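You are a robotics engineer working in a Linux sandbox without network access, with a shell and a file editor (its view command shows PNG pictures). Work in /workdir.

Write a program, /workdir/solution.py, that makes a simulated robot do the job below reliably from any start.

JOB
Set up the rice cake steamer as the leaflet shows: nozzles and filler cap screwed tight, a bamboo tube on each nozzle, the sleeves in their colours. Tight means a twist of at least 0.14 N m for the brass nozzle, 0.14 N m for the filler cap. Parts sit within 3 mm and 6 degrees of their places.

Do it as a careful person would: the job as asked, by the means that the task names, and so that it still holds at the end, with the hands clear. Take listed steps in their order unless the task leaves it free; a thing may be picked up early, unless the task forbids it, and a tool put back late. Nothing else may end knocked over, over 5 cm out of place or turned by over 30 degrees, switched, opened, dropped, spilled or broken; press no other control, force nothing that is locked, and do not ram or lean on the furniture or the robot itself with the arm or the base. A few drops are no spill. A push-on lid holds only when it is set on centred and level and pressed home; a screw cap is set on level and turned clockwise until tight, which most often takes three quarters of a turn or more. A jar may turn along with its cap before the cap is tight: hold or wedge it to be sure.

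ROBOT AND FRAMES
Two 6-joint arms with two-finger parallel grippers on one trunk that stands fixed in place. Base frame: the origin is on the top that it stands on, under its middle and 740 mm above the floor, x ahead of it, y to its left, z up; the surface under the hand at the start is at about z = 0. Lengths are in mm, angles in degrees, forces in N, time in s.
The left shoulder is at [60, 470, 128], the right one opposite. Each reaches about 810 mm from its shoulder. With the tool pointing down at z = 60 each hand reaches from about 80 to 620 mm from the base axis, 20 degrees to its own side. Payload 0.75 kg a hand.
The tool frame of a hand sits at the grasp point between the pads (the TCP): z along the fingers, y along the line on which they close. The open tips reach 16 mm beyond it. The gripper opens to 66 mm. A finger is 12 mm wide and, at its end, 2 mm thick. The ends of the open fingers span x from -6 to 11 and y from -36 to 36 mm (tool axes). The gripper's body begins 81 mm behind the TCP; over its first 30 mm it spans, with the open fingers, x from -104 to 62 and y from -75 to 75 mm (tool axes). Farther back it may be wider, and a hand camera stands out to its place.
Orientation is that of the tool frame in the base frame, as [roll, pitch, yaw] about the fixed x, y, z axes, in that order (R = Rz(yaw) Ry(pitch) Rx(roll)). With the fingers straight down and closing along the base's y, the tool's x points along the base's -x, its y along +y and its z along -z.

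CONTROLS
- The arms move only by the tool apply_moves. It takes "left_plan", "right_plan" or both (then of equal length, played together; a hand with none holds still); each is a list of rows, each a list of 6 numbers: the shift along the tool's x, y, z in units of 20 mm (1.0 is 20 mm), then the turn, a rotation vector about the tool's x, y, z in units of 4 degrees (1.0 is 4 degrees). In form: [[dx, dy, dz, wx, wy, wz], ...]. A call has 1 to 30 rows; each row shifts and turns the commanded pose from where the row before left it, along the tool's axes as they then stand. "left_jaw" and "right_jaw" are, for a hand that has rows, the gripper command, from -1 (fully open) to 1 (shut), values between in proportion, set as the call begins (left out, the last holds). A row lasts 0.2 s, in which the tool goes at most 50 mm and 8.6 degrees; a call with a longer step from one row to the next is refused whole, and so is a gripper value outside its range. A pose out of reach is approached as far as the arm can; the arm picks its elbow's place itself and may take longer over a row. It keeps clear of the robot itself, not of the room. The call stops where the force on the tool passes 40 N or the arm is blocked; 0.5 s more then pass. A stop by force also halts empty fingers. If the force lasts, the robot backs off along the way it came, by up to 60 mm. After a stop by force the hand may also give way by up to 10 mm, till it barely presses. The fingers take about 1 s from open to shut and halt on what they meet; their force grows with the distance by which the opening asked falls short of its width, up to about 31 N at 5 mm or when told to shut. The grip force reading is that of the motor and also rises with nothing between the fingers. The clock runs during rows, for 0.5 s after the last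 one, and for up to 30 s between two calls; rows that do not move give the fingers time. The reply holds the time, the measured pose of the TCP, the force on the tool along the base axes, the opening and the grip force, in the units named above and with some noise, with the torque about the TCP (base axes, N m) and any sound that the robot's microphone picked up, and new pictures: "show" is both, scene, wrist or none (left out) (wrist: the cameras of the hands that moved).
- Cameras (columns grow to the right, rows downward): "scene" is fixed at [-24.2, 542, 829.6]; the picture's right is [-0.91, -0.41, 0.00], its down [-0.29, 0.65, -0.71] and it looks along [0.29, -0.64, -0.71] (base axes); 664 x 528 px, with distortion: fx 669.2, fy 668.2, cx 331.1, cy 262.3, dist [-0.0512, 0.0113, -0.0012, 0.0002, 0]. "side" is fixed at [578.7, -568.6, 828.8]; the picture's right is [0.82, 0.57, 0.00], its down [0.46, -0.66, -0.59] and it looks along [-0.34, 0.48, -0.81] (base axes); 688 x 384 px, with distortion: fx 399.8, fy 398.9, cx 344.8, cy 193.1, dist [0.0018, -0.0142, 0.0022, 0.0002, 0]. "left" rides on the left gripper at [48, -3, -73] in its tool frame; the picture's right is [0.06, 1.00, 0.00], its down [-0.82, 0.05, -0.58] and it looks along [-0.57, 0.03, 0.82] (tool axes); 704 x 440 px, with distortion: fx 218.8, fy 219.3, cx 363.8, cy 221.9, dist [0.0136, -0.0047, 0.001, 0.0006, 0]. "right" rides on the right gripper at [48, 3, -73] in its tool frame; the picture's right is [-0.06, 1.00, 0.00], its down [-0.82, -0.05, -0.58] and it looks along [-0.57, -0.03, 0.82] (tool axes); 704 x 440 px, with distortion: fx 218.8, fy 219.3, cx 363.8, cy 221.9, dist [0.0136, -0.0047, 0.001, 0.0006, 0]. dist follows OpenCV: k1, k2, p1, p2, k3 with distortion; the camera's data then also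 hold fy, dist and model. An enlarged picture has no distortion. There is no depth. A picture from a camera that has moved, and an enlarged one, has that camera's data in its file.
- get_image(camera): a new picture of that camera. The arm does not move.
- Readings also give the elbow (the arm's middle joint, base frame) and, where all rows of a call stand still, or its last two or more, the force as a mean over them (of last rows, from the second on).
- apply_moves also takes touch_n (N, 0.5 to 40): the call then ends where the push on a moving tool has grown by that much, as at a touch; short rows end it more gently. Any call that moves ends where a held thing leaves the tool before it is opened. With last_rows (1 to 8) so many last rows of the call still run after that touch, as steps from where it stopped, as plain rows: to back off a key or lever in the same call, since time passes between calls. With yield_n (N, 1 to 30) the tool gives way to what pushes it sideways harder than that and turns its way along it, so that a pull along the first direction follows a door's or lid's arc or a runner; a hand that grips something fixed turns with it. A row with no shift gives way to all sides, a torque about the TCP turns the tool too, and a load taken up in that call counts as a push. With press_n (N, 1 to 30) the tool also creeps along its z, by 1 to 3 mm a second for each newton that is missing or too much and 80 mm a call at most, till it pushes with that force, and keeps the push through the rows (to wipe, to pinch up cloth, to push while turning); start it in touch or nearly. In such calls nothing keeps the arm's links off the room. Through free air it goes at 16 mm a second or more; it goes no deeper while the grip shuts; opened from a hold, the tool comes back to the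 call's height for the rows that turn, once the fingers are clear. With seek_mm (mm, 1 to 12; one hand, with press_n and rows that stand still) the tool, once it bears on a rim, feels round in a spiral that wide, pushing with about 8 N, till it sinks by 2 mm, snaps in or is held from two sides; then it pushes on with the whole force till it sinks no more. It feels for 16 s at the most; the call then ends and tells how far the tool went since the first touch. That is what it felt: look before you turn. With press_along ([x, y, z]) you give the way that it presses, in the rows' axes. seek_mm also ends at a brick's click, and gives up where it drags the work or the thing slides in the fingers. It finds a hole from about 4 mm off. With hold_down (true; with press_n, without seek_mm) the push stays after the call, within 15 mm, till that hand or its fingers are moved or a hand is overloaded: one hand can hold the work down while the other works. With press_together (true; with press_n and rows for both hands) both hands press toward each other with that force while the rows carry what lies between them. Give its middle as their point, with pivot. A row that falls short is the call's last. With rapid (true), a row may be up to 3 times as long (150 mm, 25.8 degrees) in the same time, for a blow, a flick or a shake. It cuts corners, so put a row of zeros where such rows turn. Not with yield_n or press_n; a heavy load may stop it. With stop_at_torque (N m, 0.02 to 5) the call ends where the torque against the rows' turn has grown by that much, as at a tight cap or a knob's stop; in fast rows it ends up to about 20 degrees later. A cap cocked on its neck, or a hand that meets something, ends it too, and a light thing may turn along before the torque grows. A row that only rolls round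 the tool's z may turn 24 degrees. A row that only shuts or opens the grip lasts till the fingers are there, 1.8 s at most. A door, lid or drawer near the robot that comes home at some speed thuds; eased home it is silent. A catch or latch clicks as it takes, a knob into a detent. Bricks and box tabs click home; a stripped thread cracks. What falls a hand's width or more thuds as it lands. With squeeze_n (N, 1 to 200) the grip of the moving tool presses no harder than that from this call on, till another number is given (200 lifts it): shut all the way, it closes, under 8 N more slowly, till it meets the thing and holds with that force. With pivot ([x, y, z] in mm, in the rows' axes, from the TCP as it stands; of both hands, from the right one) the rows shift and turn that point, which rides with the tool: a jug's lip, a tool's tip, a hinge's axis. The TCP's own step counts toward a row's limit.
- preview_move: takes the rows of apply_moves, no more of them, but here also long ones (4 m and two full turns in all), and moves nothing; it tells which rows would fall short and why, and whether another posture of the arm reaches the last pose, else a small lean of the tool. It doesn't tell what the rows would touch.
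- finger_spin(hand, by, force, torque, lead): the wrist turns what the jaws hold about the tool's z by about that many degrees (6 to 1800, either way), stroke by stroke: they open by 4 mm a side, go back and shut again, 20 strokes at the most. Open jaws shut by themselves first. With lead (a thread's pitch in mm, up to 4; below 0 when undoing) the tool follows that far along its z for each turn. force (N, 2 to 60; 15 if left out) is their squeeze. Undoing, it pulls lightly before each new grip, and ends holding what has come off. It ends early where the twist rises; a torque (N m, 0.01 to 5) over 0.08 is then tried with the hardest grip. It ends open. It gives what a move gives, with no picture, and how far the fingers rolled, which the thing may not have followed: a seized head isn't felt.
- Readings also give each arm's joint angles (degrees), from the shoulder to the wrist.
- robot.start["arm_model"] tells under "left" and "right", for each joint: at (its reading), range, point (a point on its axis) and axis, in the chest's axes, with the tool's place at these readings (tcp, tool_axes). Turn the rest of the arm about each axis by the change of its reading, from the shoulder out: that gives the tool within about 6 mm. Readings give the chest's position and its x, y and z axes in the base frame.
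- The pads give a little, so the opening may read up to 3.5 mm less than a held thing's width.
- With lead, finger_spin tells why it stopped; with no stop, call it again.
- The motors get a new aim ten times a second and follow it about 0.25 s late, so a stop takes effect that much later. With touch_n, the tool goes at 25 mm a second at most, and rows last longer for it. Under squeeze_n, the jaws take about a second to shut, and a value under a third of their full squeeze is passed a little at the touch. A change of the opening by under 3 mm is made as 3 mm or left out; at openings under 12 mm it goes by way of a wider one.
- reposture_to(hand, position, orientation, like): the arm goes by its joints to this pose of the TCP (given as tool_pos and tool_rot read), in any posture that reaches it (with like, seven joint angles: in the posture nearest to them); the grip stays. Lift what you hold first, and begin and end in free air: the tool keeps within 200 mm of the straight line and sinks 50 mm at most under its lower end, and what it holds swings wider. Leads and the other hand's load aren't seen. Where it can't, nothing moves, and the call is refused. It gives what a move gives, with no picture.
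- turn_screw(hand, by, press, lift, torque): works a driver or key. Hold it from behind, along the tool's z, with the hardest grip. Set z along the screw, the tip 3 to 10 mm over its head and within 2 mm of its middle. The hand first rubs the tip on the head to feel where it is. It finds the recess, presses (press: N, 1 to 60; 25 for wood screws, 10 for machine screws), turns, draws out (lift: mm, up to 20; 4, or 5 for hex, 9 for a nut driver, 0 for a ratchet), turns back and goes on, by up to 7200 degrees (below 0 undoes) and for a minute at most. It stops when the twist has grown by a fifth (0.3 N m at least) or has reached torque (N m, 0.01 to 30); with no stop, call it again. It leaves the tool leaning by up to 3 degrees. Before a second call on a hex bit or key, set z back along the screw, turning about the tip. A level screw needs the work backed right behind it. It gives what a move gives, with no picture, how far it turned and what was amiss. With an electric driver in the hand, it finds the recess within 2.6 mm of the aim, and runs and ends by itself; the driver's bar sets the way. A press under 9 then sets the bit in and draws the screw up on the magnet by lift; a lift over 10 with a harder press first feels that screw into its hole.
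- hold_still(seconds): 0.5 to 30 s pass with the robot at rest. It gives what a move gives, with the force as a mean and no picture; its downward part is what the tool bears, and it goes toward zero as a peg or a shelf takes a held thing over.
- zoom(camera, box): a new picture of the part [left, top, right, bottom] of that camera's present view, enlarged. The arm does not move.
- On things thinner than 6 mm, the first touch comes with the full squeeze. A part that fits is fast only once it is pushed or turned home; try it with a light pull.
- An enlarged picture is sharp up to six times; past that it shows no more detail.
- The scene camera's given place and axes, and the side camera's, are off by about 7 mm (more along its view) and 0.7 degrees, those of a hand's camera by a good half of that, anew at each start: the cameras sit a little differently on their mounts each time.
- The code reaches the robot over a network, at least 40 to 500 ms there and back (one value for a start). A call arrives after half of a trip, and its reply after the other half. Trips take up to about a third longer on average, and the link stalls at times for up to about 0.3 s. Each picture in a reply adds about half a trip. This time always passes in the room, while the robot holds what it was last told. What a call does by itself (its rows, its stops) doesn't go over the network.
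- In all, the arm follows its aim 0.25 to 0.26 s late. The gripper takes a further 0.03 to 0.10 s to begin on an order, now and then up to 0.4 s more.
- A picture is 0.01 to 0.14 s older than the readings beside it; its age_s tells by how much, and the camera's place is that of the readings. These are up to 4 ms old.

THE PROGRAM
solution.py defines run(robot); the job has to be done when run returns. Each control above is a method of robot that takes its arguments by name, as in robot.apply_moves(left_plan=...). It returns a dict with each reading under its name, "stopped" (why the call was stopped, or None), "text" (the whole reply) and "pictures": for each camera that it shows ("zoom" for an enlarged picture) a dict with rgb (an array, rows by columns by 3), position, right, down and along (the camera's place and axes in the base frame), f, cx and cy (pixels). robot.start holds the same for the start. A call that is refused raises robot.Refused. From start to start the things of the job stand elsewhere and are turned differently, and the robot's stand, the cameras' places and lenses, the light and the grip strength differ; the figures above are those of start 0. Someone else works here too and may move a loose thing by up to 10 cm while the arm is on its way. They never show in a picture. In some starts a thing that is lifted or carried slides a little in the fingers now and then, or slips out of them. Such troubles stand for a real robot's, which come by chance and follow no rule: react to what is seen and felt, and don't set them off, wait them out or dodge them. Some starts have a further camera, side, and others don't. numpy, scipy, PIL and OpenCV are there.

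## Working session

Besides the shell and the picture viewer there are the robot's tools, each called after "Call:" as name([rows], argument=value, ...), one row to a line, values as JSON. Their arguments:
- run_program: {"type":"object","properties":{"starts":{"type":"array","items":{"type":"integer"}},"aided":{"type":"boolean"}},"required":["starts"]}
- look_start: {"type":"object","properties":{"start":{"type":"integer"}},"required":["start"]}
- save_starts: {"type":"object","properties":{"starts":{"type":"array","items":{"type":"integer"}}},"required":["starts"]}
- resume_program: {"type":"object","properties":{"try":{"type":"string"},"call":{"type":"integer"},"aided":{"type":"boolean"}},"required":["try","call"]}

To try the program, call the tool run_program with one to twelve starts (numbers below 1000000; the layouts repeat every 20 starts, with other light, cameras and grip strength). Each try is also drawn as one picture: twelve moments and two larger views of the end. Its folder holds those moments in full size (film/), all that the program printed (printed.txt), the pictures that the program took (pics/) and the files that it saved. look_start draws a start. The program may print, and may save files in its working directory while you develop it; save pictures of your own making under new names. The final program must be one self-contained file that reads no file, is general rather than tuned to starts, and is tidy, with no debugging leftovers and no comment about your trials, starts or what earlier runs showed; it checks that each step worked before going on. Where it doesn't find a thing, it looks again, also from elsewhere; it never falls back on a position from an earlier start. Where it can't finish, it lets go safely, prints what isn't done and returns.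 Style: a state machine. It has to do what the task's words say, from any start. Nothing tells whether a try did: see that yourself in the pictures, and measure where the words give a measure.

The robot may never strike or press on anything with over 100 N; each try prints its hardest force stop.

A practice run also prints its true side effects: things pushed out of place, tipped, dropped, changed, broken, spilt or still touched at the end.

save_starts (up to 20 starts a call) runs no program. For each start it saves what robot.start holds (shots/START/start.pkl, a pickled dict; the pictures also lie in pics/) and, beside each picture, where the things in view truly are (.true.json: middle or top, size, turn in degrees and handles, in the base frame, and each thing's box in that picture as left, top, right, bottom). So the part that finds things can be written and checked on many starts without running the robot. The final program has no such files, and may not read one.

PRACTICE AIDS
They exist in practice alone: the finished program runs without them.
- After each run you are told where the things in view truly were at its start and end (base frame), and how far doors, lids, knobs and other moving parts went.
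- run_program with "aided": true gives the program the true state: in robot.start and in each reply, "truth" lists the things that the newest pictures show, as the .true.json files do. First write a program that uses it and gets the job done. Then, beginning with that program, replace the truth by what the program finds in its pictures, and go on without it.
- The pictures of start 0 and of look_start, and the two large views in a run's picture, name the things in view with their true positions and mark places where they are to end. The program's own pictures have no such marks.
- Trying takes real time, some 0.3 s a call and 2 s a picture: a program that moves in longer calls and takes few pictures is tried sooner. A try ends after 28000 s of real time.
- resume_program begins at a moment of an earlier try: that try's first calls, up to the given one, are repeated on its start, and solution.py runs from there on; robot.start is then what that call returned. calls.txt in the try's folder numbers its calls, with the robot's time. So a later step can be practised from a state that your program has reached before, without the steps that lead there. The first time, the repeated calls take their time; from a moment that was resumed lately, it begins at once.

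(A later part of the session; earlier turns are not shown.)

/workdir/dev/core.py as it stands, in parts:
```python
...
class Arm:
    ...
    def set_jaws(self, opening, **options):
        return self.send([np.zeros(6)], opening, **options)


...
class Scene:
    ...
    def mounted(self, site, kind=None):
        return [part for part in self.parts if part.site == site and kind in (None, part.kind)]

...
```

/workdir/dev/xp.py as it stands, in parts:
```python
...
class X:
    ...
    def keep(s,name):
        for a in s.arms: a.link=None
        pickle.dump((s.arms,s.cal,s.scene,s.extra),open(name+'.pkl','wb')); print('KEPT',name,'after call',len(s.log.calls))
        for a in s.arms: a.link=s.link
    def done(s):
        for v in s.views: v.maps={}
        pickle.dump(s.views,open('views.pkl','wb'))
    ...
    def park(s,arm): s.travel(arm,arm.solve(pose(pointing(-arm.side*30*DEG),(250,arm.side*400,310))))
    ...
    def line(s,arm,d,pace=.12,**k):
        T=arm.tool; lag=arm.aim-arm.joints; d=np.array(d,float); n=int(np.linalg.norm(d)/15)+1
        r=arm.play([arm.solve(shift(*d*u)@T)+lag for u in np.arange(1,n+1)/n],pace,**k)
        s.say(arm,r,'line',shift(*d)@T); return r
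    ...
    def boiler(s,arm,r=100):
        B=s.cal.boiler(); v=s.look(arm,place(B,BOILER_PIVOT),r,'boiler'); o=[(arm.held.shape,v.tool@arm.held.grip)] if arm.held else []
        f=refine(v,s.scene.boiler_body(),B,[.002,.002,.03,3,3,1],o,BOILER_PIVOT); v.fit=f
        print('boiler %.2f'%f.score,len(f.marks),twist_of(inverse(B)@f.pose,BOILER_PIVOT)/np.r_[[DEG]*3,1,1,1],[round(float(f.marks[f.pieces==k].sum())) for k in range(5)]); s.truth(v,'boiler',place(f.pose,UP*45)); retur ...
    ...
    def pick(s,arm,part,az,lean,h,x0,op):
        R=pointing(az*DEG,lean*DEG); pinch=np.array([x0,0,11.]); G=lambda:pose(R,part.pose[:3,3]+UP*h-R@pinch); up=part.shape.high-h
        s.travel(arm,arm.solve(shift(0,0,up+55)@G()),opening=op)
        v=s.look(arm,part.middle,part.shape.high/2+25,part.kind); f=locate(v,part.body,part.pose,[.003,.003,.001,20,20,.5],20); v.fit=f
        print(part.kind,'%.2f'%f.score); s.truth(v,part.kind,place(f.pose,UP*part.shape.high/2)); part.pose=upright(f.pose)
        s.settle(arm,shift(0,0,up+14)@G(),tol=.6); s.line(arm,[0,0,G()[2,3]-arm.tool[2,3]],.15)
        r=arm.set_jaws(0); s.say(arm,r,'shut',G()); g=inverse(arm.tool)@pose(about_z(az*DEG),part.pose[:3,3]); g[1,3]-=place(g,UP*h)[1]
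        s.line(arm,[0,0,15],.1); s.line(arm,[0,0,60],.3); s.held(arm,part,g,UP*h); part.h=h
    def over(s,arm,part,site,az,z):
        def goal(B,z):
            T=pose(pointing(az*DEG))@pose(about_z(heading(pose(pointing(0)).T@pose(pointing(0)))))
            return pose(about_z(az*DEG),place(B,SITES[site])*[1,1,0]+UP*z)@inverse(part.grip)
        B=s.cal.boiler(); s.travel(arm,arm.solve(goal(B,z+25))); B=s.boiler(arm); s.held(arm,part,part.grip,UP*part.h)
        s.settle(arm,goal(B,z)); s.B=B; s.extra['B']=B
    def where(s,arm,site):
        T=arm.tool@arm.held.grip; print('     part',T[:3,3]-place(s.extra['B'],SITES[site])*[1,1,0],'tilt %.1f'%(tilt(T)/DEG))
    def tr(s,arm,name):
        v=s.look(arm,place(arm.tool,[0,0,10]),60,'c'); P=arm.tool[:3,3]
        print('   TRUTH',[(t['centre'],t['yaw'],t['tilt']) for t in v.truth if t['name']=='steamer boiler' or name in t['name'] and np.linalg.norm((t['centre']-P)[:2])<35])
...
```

View /workdir/v/a.png

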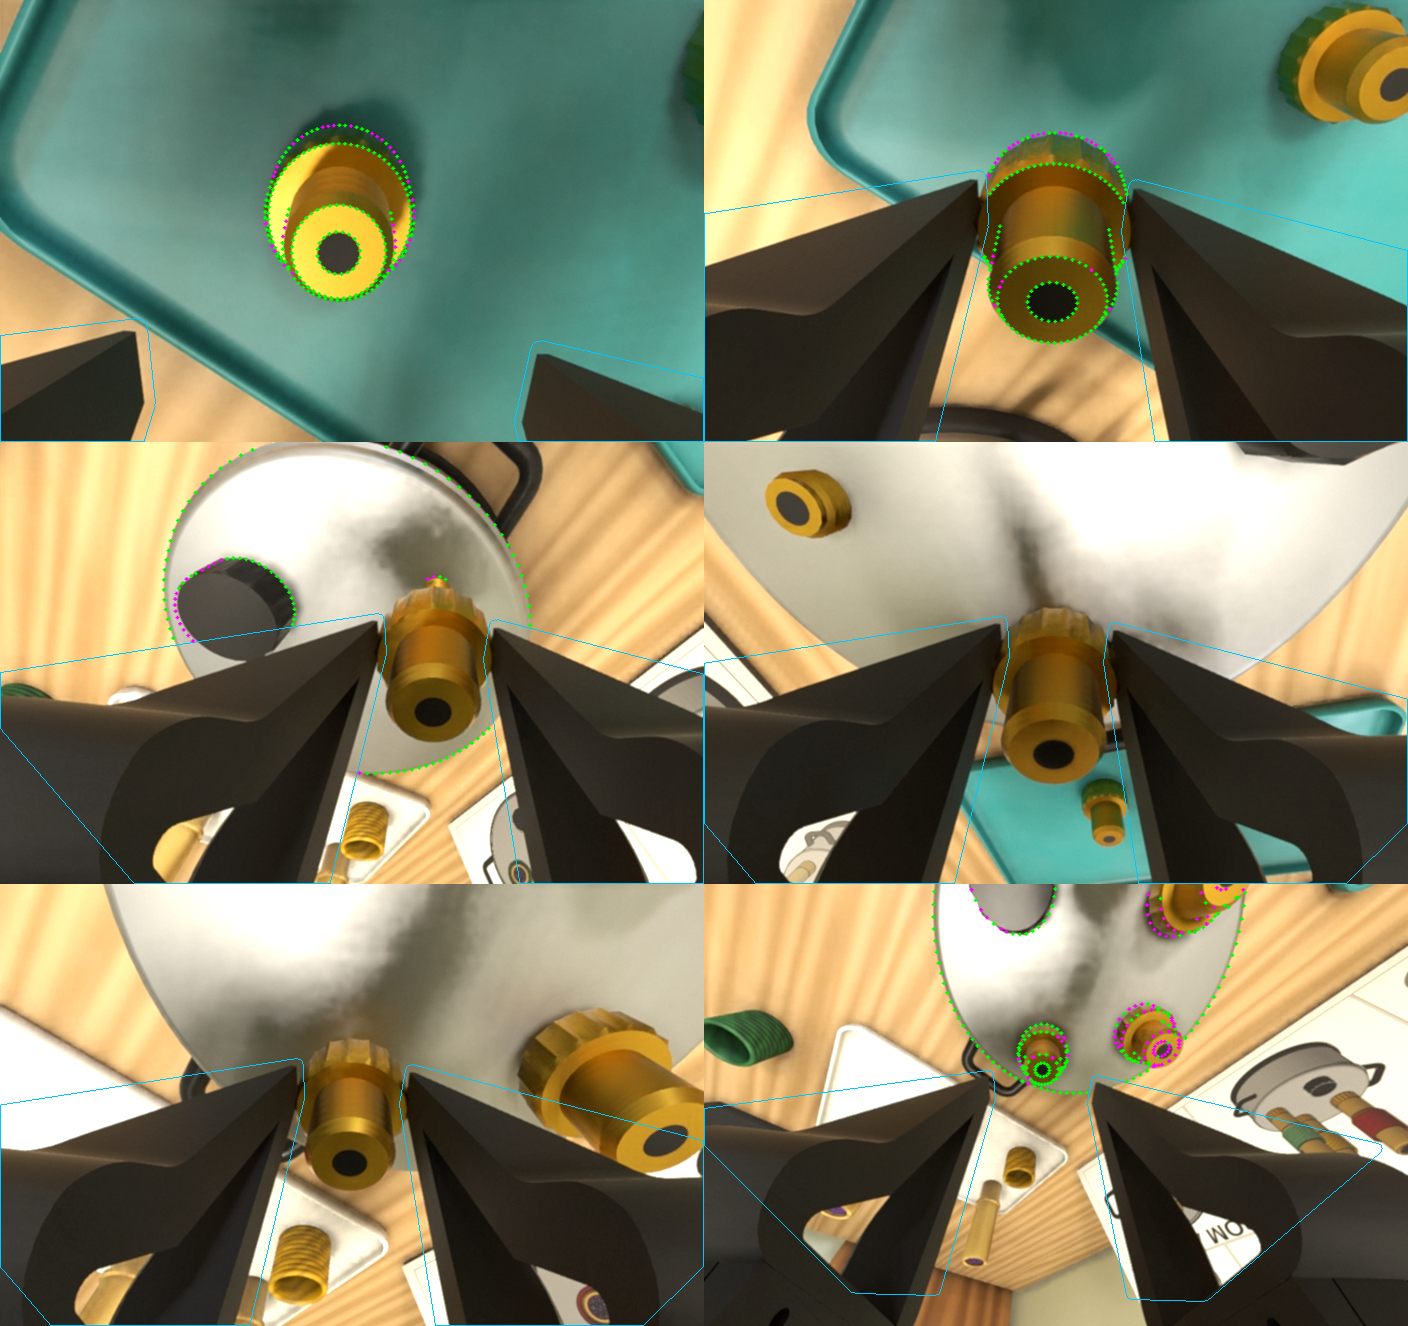

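```bash
cd /workdir && cat > solution.py <<'E'
import sys; sys.path.insert(0,'/workdir/dev')
from xp import *
def run(robot):
    x=X(robot,'/workdir/runs/011_start3/done2.pkl'); L,R=x.arms
    try:
        for s,z in enumerate((81,82,78)): x.scene.mounted(s)[0].seat=z
        x.park(L)
        N=[p for p in x.scene.parts if p.kind=='tube']
        for site,n in zip((2,1,0),N):
            x.pick(R,n,55,24,75,3,46); x.over(R,n,site,70,123); x.where(R,site); x.keep('over%d'%site)
            for i in range(7): x.line(R,[0,0,-5]); x.where(R,site)
            x.tr(R,'tube'); x.keep('on%d'%site)
            R.aim=R.joints; R.set_jaws(44); x.line(R,[0,0,70],.3); n.grip=None; n.site=site; n.seat=x.scene.mounted(site)[0].seat+15; R.held=None; x.boiler(R); x.tr(R,'tube'); x.keep('done%d'%site)
    finally: x.done()
E
tail -1 runs/011_start3/calls.txt
```

```text
274 431.8 s zoom
```

Call:
resume_program(try="011_start3", call=274, aided=true)

```text
start 3: the program ran to its end; ended at 547 s after 86 calls; force stops 0; side effects: none; picture: runs/012_start3/film.png
truly, at the start (base frame, mm): steamer boiler middle [248.0, -5.0, 45.0], turned -92.0 degrees; bamboo tube middle [198.0, -281.0, 59.0], turned -129.0 degrees; red rattan sleeve middle [255.0, -213.0, 24.0], turned -88.0 degrees; bamboo tube middle [257.0, -293.0, 59.0], turned -88.0 degrees; yellow rattan sleeve middle [345.0, -210.0, 24.0], turned -88.0 degrees; bamboo tube middle [347.0, -290.0, 59.0], turned -88.0 degrees; green rattan sleeve middle [56.0, -234.0, 20.0], turned 63.0 degrees; brass nozzle middle [168.0, 209.0, 22.0], turned -95.0 degrees; brass nozzle middle [224.0, 279.0, 22.0], turned -95.0 degrees; brass nozzle middle [277.0, 199.0, 22.0], turned -95.0 degrees; filler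 cap middle [329.0, 270.0, 14.0], turned -95.0 degrees; rice cake steamer leaflet middle [531.0, 22.0, 133.0], turned -93.0 degrees; bamboo tray middle [256.0, -253.0, 9.0], turned -88.0 degrees; nozzle tray middle [241.0, 243.0, 7.0], turned -95.0 degrees
truly, at the end (base frame, mm): steamer boiler middle [247.0, -4.0, 45.0], turned -92.0 degrees; bamboo tube middle [259.0, -52.0, 160.0], turned -115.0 degrees; red rattan sleeve middle [248.0, -215.0, 24.0], turned -89.0 degrees; bamboo tube middle [230.0, 20.0, 95.0], turned 48.0 degrees; yellow rattan sleeve middle [338.0, -214.0, 24.0], turned -89.0 degrees; bamboo tube middle [476.0, 617.0, 17.0], turned -90.0 degrees; green rattan sleeve middle [56.0, -234.0, 20.0], turned 63.0 degrees; brass nozzle middle [262.0, 45.0, 99.0], turned 108.0 degrees; brass nozzle middle [299.0, -6.0, 100.0], turned -2.0 degrees; brass nozzle middle [258.0, -55.0, 96.0], turned -5.0 degrees; filler cap middle [199.0, -3.0, 88.0], turned -55.0 degrees; rice cake steamer leaflet middle [531.0, 22.0, 133.0], turned -93.0 degrees; nozzle tray middle [241.0, 243.0, 7.0], turned -95.0 degrees; bamboo tray middle [249.0, -255.0, 9.0], turned -89.0 degrees
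 [ 0.15  0.23  0.9   1.59 -0.64 -0.56]
     part [ -0.66  -1.05 123.28] tilt 0.1
KEPT over0 after call 74
line t 536.6 at [259.57  43.18 206.16] tilt 24.1 err [0.12 0.06 0.08 0.23 0.29 0.87] F [1.3, 2.6, 4.8] M [-0.36, 0.04, 0.02] open 29.8 27.8 | None {"right joints allow a turn about the tool's z of": [170.0, -170.0]}
     part [ -0.5   -0.56 119.15] tilt 0.1
line t 537.5 at [259.12  42.85 200.19] tilt 23.9 err [-0.19  0.06 -0.07 -0.45 -0.33 -0.97] F [1.4, 2.9, 5.5] M [-0.31, 0.06, 0.0] open 29.8 27.5 | None {"right joints allow a turn about the tool's z of": [170.0, -170.0]}
     part [ -1.05  -1.18 113.18] tilt 0.2
line t 538.3 at [259.77  43.97 197.56] tilt 24.2 err [ 0.25 -0.19 -0.02  0.65  1.12  2.37] F [1.3, 2.1, 5.1] M [-0.28, 0.2, -0.01] open 29.8 28.8 | None {"right joints allow a turn about the tool's z of": [170.0, -170.0]}
     part [ -0.11   0.32 110.55] tilt 0.1
line t 539.2 at [259.8   44.06 192.15] tilt 24.3 err [ 0.09 -0.03  0.04  0.03  0.09 -0.41] F [0.5, 2.5, 4.5] M [-0.33, 0.19, 0.02] open 29.8 28.1 | None {"right joints allow a turn about the tool's z of": [170.0, -170.0]}
     part [ -0.04   0.56 105.14] tilt 0.2
line t 540.0 at [260.15  44.47 189.53] tilt 24.5 err [ 0.16 -0.15  0.08  0.36  0.41  2.38] F [0.5, 1.3, 7.0] M [-0.39, 0.13, -0.01] open 29.4 27.9 | None {"right joints allow a turn about the tool's z of": [170.0, -170.0]}
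     part [  0.54   1.2  102.52] tilt 0.4
line t 540.9 at [261.55  47.04 187.43] tilt 25.4 err [ 0.88 -0.23 -0.21  1.4   2.57  2.9 ] F [3.9, 10.6, 11.9] M [-0.42, 0.13, 0.03] open 29.4 28.3 | None {"right joints allow a turn about the tool's z of": [170.0, -170.0]}
     part [  2.3    5.1  100.42] tilt 1.3
line t 541.7 at [262.09  47.88 186.67] tilt 26.1 err [ 0.63 -0.06 -0.38  0.54  0.85  4.24] F [5.7, 13.5, 14.3] M [-0.35, 0.29, 0.01] open 29.4 27.9 | None {"right joints allow a turn about the tool's z of": [170.0, -170.0]}
     part [ 2.94  6.9  99.67] tilt 1.9
   TRUTH [([247.0, -4.0, 45.0], -92.0, 0), ([262.0, 39.0, 157.0], -67.0, 30)]
KEPT on0 after call 82
line t 546.5 at [261.16  43.09 242.09] tilt 23.9 err [ -2.06   0.51   0.01  -0.42  -4.89 -14.56] F [-6.1, -14.7, -6.9] M [0.33, -0.06, 0.01] open 44.6 0.1 | None {"right joints allow a turn about the tool's z of": [170.0, -170.0]}
boiler 0.52 93 [ 0.01 -0.    0.22 -0.21 -0.4   0.09] [14, 6, 19, 4, 4]
   truth boiler [247.0, -4.0, 45.0] yaw -92.0 tilt 0 est [243.69  -6.57  45.09]
   TRUTH [([247.0, -4.0, 45.0], -92.0, 0)]
KEPT done0 after call 86
```

```bash
cd /workdir && cut -c1-170 runs/012_start3/printed.txt | sed 's/| None.*//' | head -48
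```

```text
tube 0.67
   truth tube [198.0, -281.0, 59.0] yaw -129.0 tilt 0 est [ 193.27 -282.64   59.24]
   settle [-0.17  0.27  0.07 -2.04 -1.46 -2.83] lag [-0.    0.49 -0.27  0.02 -0.12  0.11]
   settle [-0.12 -0.01 -0.04 -0.57  0.06  0.47] lag [-0.31  0.53 -0.17  0.28 -0.34 -0.34]
line t 444.4 at [ 192.03 -284.05   90.88] tilt 24.1 err [ 0.09 -0.22  0.15  0.3   0.05  0.38] F [-0.8, 1.3, 5.5] M [-0.32, 0.14, 0.05] open 45.9 0.0 
shut t 445.6 at [ 191.8  -283.97   89.73] tilt 23.9 err [-0.19 -0.15 -0.3  -0.5   0.18 -0.77] F [2.1, -0.1, 6.8] M [-0.31, 0.39, 0.0] open 29.8 28.3 
line t 447.1 at [ 189.27 -285.84   97.78] tilt 22.9 err [-0.73  0.75  0.7  -2.53 -1.88 -6.95] F [0.8, 1.8, -8.4] M [0.24, -0.23, 0.01] open 29.8 27.9 
line t 448.7 at [ 189.69 -286.96  157.28] tilt 22.9 err [ 0.02  0.01 -0.66  0.42 -1.12 -0.5 ] F [1.2, 0.4, -7.1] M [0.3, -0.12, -0.03] open 29.8 28.0 
held 0.711882722803132 [-0.06 -0.01 -0.   -0.89 -0.16  0.05]
   truth tube [195.0, -284.0, 127.0] yaw -129.0 tilt 1 est [ 190.61 -286.13  127.08]
boiler 0.79 232 [-0.02  0.04  0.18 -0.73 -0.03 -0.11] [56, 38, 0, 58, 31]
   truth boiler [247.0, -4.0, 45.0] yaw -92.0 tilt 0 est [243.16  -6.19  44.89]
held 0.7529700202690925 [-0.04 -0.1  -0.   -0.39  0.14  0.16]
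   truth tube [256.0, -57.0, 203.0] yaw -114.0 tilt 0 est [252.29 -59.39 203.58]
   settle [-0.23 -0.35  0.36 -1.21  0.94  1.63] lag [-0.23  0.24  0.71  0.58 -0.6   0.08]
   settle [-0.    0.24 -0.03  0.38  0.14  0.37] lag [-0.09  0.13  0.95  0.3  -0.84  0.22]
   settle [-0.06  0.06 -0.11 -0.21  0.24 -1.4 ] lag [-0.14  0.03  0.82  0.35 -0.69  0.05]
     part [ -0.3    0.14 121.6 ] tilt 0.1
KEPT over2 after call 16
line t 458.3 at [253.59 -57.89 203.1 ] tilt 23.6 err [-0.06  0.13  0.06 -0.65 -0.52  1.2 ] F [1.3, 0.7, 4.2] M [-0.3, 0.11, 0.02] open 29.8 27.9 
     part [ -1.14  -0.46 117.8 ] tilt 0.2
line t 459.2 at [253.34 -58.09 198.71] tilt 23.7 err [ 0.07 -0.13 -0.11 -0.25 -0.2   0.61] F [1.9, 0.4, 6.0] M [-0.3, 0.15, 0.01] open 29.8 27.8 
     part [ -1.2   -0.56 113.41] tilt 0.1
line t 460.0 at [253.57 -57.68 195.59] tilt 23.8 err [ 0.09 -0.03  0.12  0.24  0.41  1.88] F [1.5, 2.5, 8.2] M [-0.49, 0.17, 0.07] open 29.8 28.3 
     part [ -0.93  -0.02 110.29] tilt 0.1
line t 460.9 at [254.58 -55.39 195.07] tilt 24.9 err [ 1.   -0.48  0.01  1.    2.29  4.49] F [3.1, 6.8, 13.4] M [-0.48, 0.03, 0.06] open 29.8 28.1 
     part [  0.79   3.76 109.81] tilt 1.1
line t 461.7 at [254.52 -55.04 193.33] tilt 25.5 err [ 0.53 -0.3  -0.01 -0.06  0.35  3.25] F [2.6, 5.5, 14.8] M [-0.47, -0.04, 0.07] open 29.4 27.8 
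     part [  1.17   4.9  108.09] tilt 1.7
line t 462.6 at [255.04 -53.98 192.16] tilt 26.1 err [ 0.53 -0.28  0.19  0.52  1.05  3.83] F [2.4, 5.5, 18.1] M [-0.49, 0.05, 0.07] open 29.4 27.6 
     part [  2.11   6.75 106.96] tilt 2.3
line t 463.4 at [255.24 -53.14 190.19] tilt 26.6 err [ 0.5  -0.08  0.08  0.2   0.84  3.03] F [0.9, 2.5, 19.4] M [-0.48, 0.04, 0.04] open 29.4 28.6 
     part [  2.43   8.34 105.03] tilt 2.8
   TRUTH [([247.0, -4.0, 45.0], -92.0, 0), ([260.0, -51.0, 160.0], -116.0, 5)]
KEPT on2 after call 24
line t 467.7 at [252.23 -57.83 228.32] tilt 25.4 err [ -1.05   0.64   0.06  -3.23  -4.69 -31.99] F [1.2, 1.2, -6.6] M [0.29, -0.03, -0.02] open 43.7 0.0 
boiler 0.61 387 [-0.05  0.02  0.3  -0.54  0.24 -0.28] [59, 59, 38, 13, 35]
   truth boiler [247.0, -4.0, 45.0] yaw -92.0 tilt 0 est [243.37  -5.95  44.72]
   TRUTH [([247.0, -4.0, 45.0], -92.0, 0), ([260.0, -51.0, 160.0], -116.0, 5)]
KEPT done2 after call 28
tube 0.79
   truth tube [257.0, -293.0, 59.0] yaw -88.0 tilt 0 est [ 251.98 -295.59   59.37]
   settle [ 1.56 -0.75  0.08  0.21  2.14  3.77] lag [ 0.47  1.16  0.02 -1.23  0.62  0.93]
   settle [ 0.16  0.05  0.25 -0.04 -0.63  0.76] lag [ 0.89  1.31  0.04 -1.73  0.38  1.79]
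   settle [-0.07  0.05  0.   -0.36  0.62 -0.7 ] lag [ 0.64  1.19  0.   -1.59  0.5   1.49]
   settle [ 0.12  0.15 -0.21  0.37 -0.34 -0.22] lag [ 0.9   1.14 -0.01 -1.85  0.5   1.64]
line t 481.5 at [ 251.08 -294.93   90.15] tilt 24.2 err [ 0.25  0.02  0.56 -0.29  2.47 -0.49] F [0.2, -0.9, 6.2] M [-0.25, 0.2, 0.12] open 46.5 0.0 
shut t 482.8 at [ 250.85 -294.71   89.95] tilt 24.2 err [ 0.44  0.26  0.5  -0.16  2.35 -0.69] F [-3.5, -1.1, 1.6] M [0.19, -0.22, -0.11] open 29.4 28.3 
```

```bash
cd /workdir && ls -la . src dev runs && wc -l src/* dev/*.py
```

```text
.:
total 56
drwxr-xr-x 10 agent agent 4096 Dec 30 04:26 .
drwxr-xr-x 22 root  root  4096 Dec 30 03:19 ..
drwxr-xr-x  2 agent agent 4096 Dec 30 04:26 __pycache__
-rw-r--r--  1 agent agent  232 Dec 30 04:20 build.py
drwxr-xr-x  3 agent agent 4096 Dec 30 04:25 dev
drwxr-xr-x  2 agent agent 4096 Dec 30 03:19 pics
drwxr-xr-x 16 agent agent 4096 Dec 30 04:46 runs
drwxr-xr-x 22 agent agent 4096 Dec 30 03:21 shots
-rw-r--r--  1 agent agent  772 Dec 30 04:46 solution.py
drwxr-xr-x  2 agent agent 4096 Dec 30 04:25 src
drwxr-xr-x  3 agent agent 4096 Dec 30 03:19 start0
-rw-r--r--  1 agent agent  791 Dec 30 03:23 tile.py
drwxr-xr-x  2 agent agent 4096 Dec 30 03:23 v

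dev:
total 376
drwxr-xr-x  3 agent agent   4096 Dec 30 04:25 .
drwxr-xr-x 10 agent agent   4096 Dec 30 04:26 ..
drwxr-xr-x  2 agent agent   4096 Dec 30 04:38 __pycache__
-rw-r--r--  1 agent agent 212324 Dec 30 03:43 armdata.pkl
-rw-r--r--  1 agent agent   2304 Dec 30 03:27 base.py
-rw-r--r--  1 agent agent  37895 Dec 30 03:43 bfits.pkl
-rw-r--r--  1 agent agent  38966 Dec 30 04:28 core.py
-rw-r--r--  1 agent agent   1929 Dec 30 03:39 dims.py
-rw-r--r--  1 agent agent   1530 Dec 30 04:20 dv.py
-rw-r--r--  1 agent agent   3100 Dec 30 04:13 fingers.pkl
-rw-r--r--  1 agent agent   9306 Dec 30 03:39 fit.py
-rw-r--r--  1 agent agent   1451 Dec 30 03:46 fita.py
-rw-r--r--  1 agent agent   1621 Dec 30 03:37 fitb.py
-rw-r--r--  1 agent agent   1259 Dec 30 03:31 kin.py
-rw-r--r--  1 agent agent   1368 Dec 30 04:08 lag.py
-rw-r--r--  1 agent agent    241 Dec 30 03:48 layouts.py
-rw-r--r--  1 agent agent   1637 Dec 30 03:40 shapes.py
-rw-r--r--  1 agent agent    196 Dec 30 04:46 t1.py
-rw-r--r--  1 agent agent   2340 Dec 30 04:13 t2.py
-rw-r--r--  1 agent agent   3054 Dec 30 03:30 vis.py
-rw-r--r--  1 agent agent   8796 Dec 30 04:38 xp.py

runs:
total 64
drwxr-xr-x 16 agent agent 4096 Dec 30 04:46 .
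drwxr-xr-x 10 agent agent 4096 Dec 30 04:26 ..
drwxr-xr-x  4 agent agent 4096 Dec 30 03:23 002_start0
drwxr-xr-x  4 agent agent 4096 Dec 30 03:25 003_start0
drwxr-xr-x  4 agent agent 4096 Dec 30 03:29 004_start10
drwxr-xr-x  4 agent agent 4096 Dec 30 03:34 005_start17
drwxr-xr-x  4 agent agent 4096 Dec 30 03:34 005_start3
drwxr-xr-x  4 agent agent 4096 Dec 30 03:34 005_start6
drwxr-xr-x  4 agent agent 4096 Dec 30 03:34 005_start9
drwxr-xr-x  4 agent agent 4096 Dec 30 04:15 006_start3
drwxr-xr-x  4 agent agent 4096 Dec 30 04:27 007_start3
drwxr-xr-x  4 agent agent 4096 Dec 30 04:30 008_start3
drwxr-xr-x  4 agent agent 4096 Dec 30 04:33 009_start3
drwxr-xr-x  4 agent agent 4096 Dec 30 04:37 010_start3
drwxr-xr-x  4 agent agent 4096 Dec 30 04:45 011_start3
drwxr-xr-x  4 agent agent 4096 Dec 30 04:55 012_start3

src:
total 52
drwxr-xr-x  2 agent agent  4096 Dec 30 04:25 .
drwxr-xr-x 10 agent agent  4096 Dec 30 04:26 ..
-rw-r--r--  1 agent agent  4096 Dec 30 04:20 10_geometry.py
-rw-r--r--  1 agent agent 15345 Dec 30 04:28 20_fit.py
-rw-r--r--  1 agent agent  2768 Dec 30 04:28 30_shapes.py
-rw-r--r--  1 agent agent 10515 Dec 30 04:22 40_arm.py
-rw-r--r--  1 agent agent  6234 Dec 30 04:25 50_scene.py
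   126 src/10_geometry.py
   282 src/20_fit.py
    45 src/30_shapes.py
   215 src/40_arm.py
   135 src/50_scene.py
    46 dev/base.py
   811 dev/core.py
    32 dev/dims.py
    24 dev/dv.py
   143 dev/fit.py
    23 dev/fita.py
    26 dev/fitb.py
    20 dev/kin.py
    23 dev/lag.py
     6 dev/layouts.py
    19 dev/shapes.py
     4 dev/t1.py
    26 dev/t2.py
    56 dev/vis.py
   117 dev/xp.py
  2179 total
```

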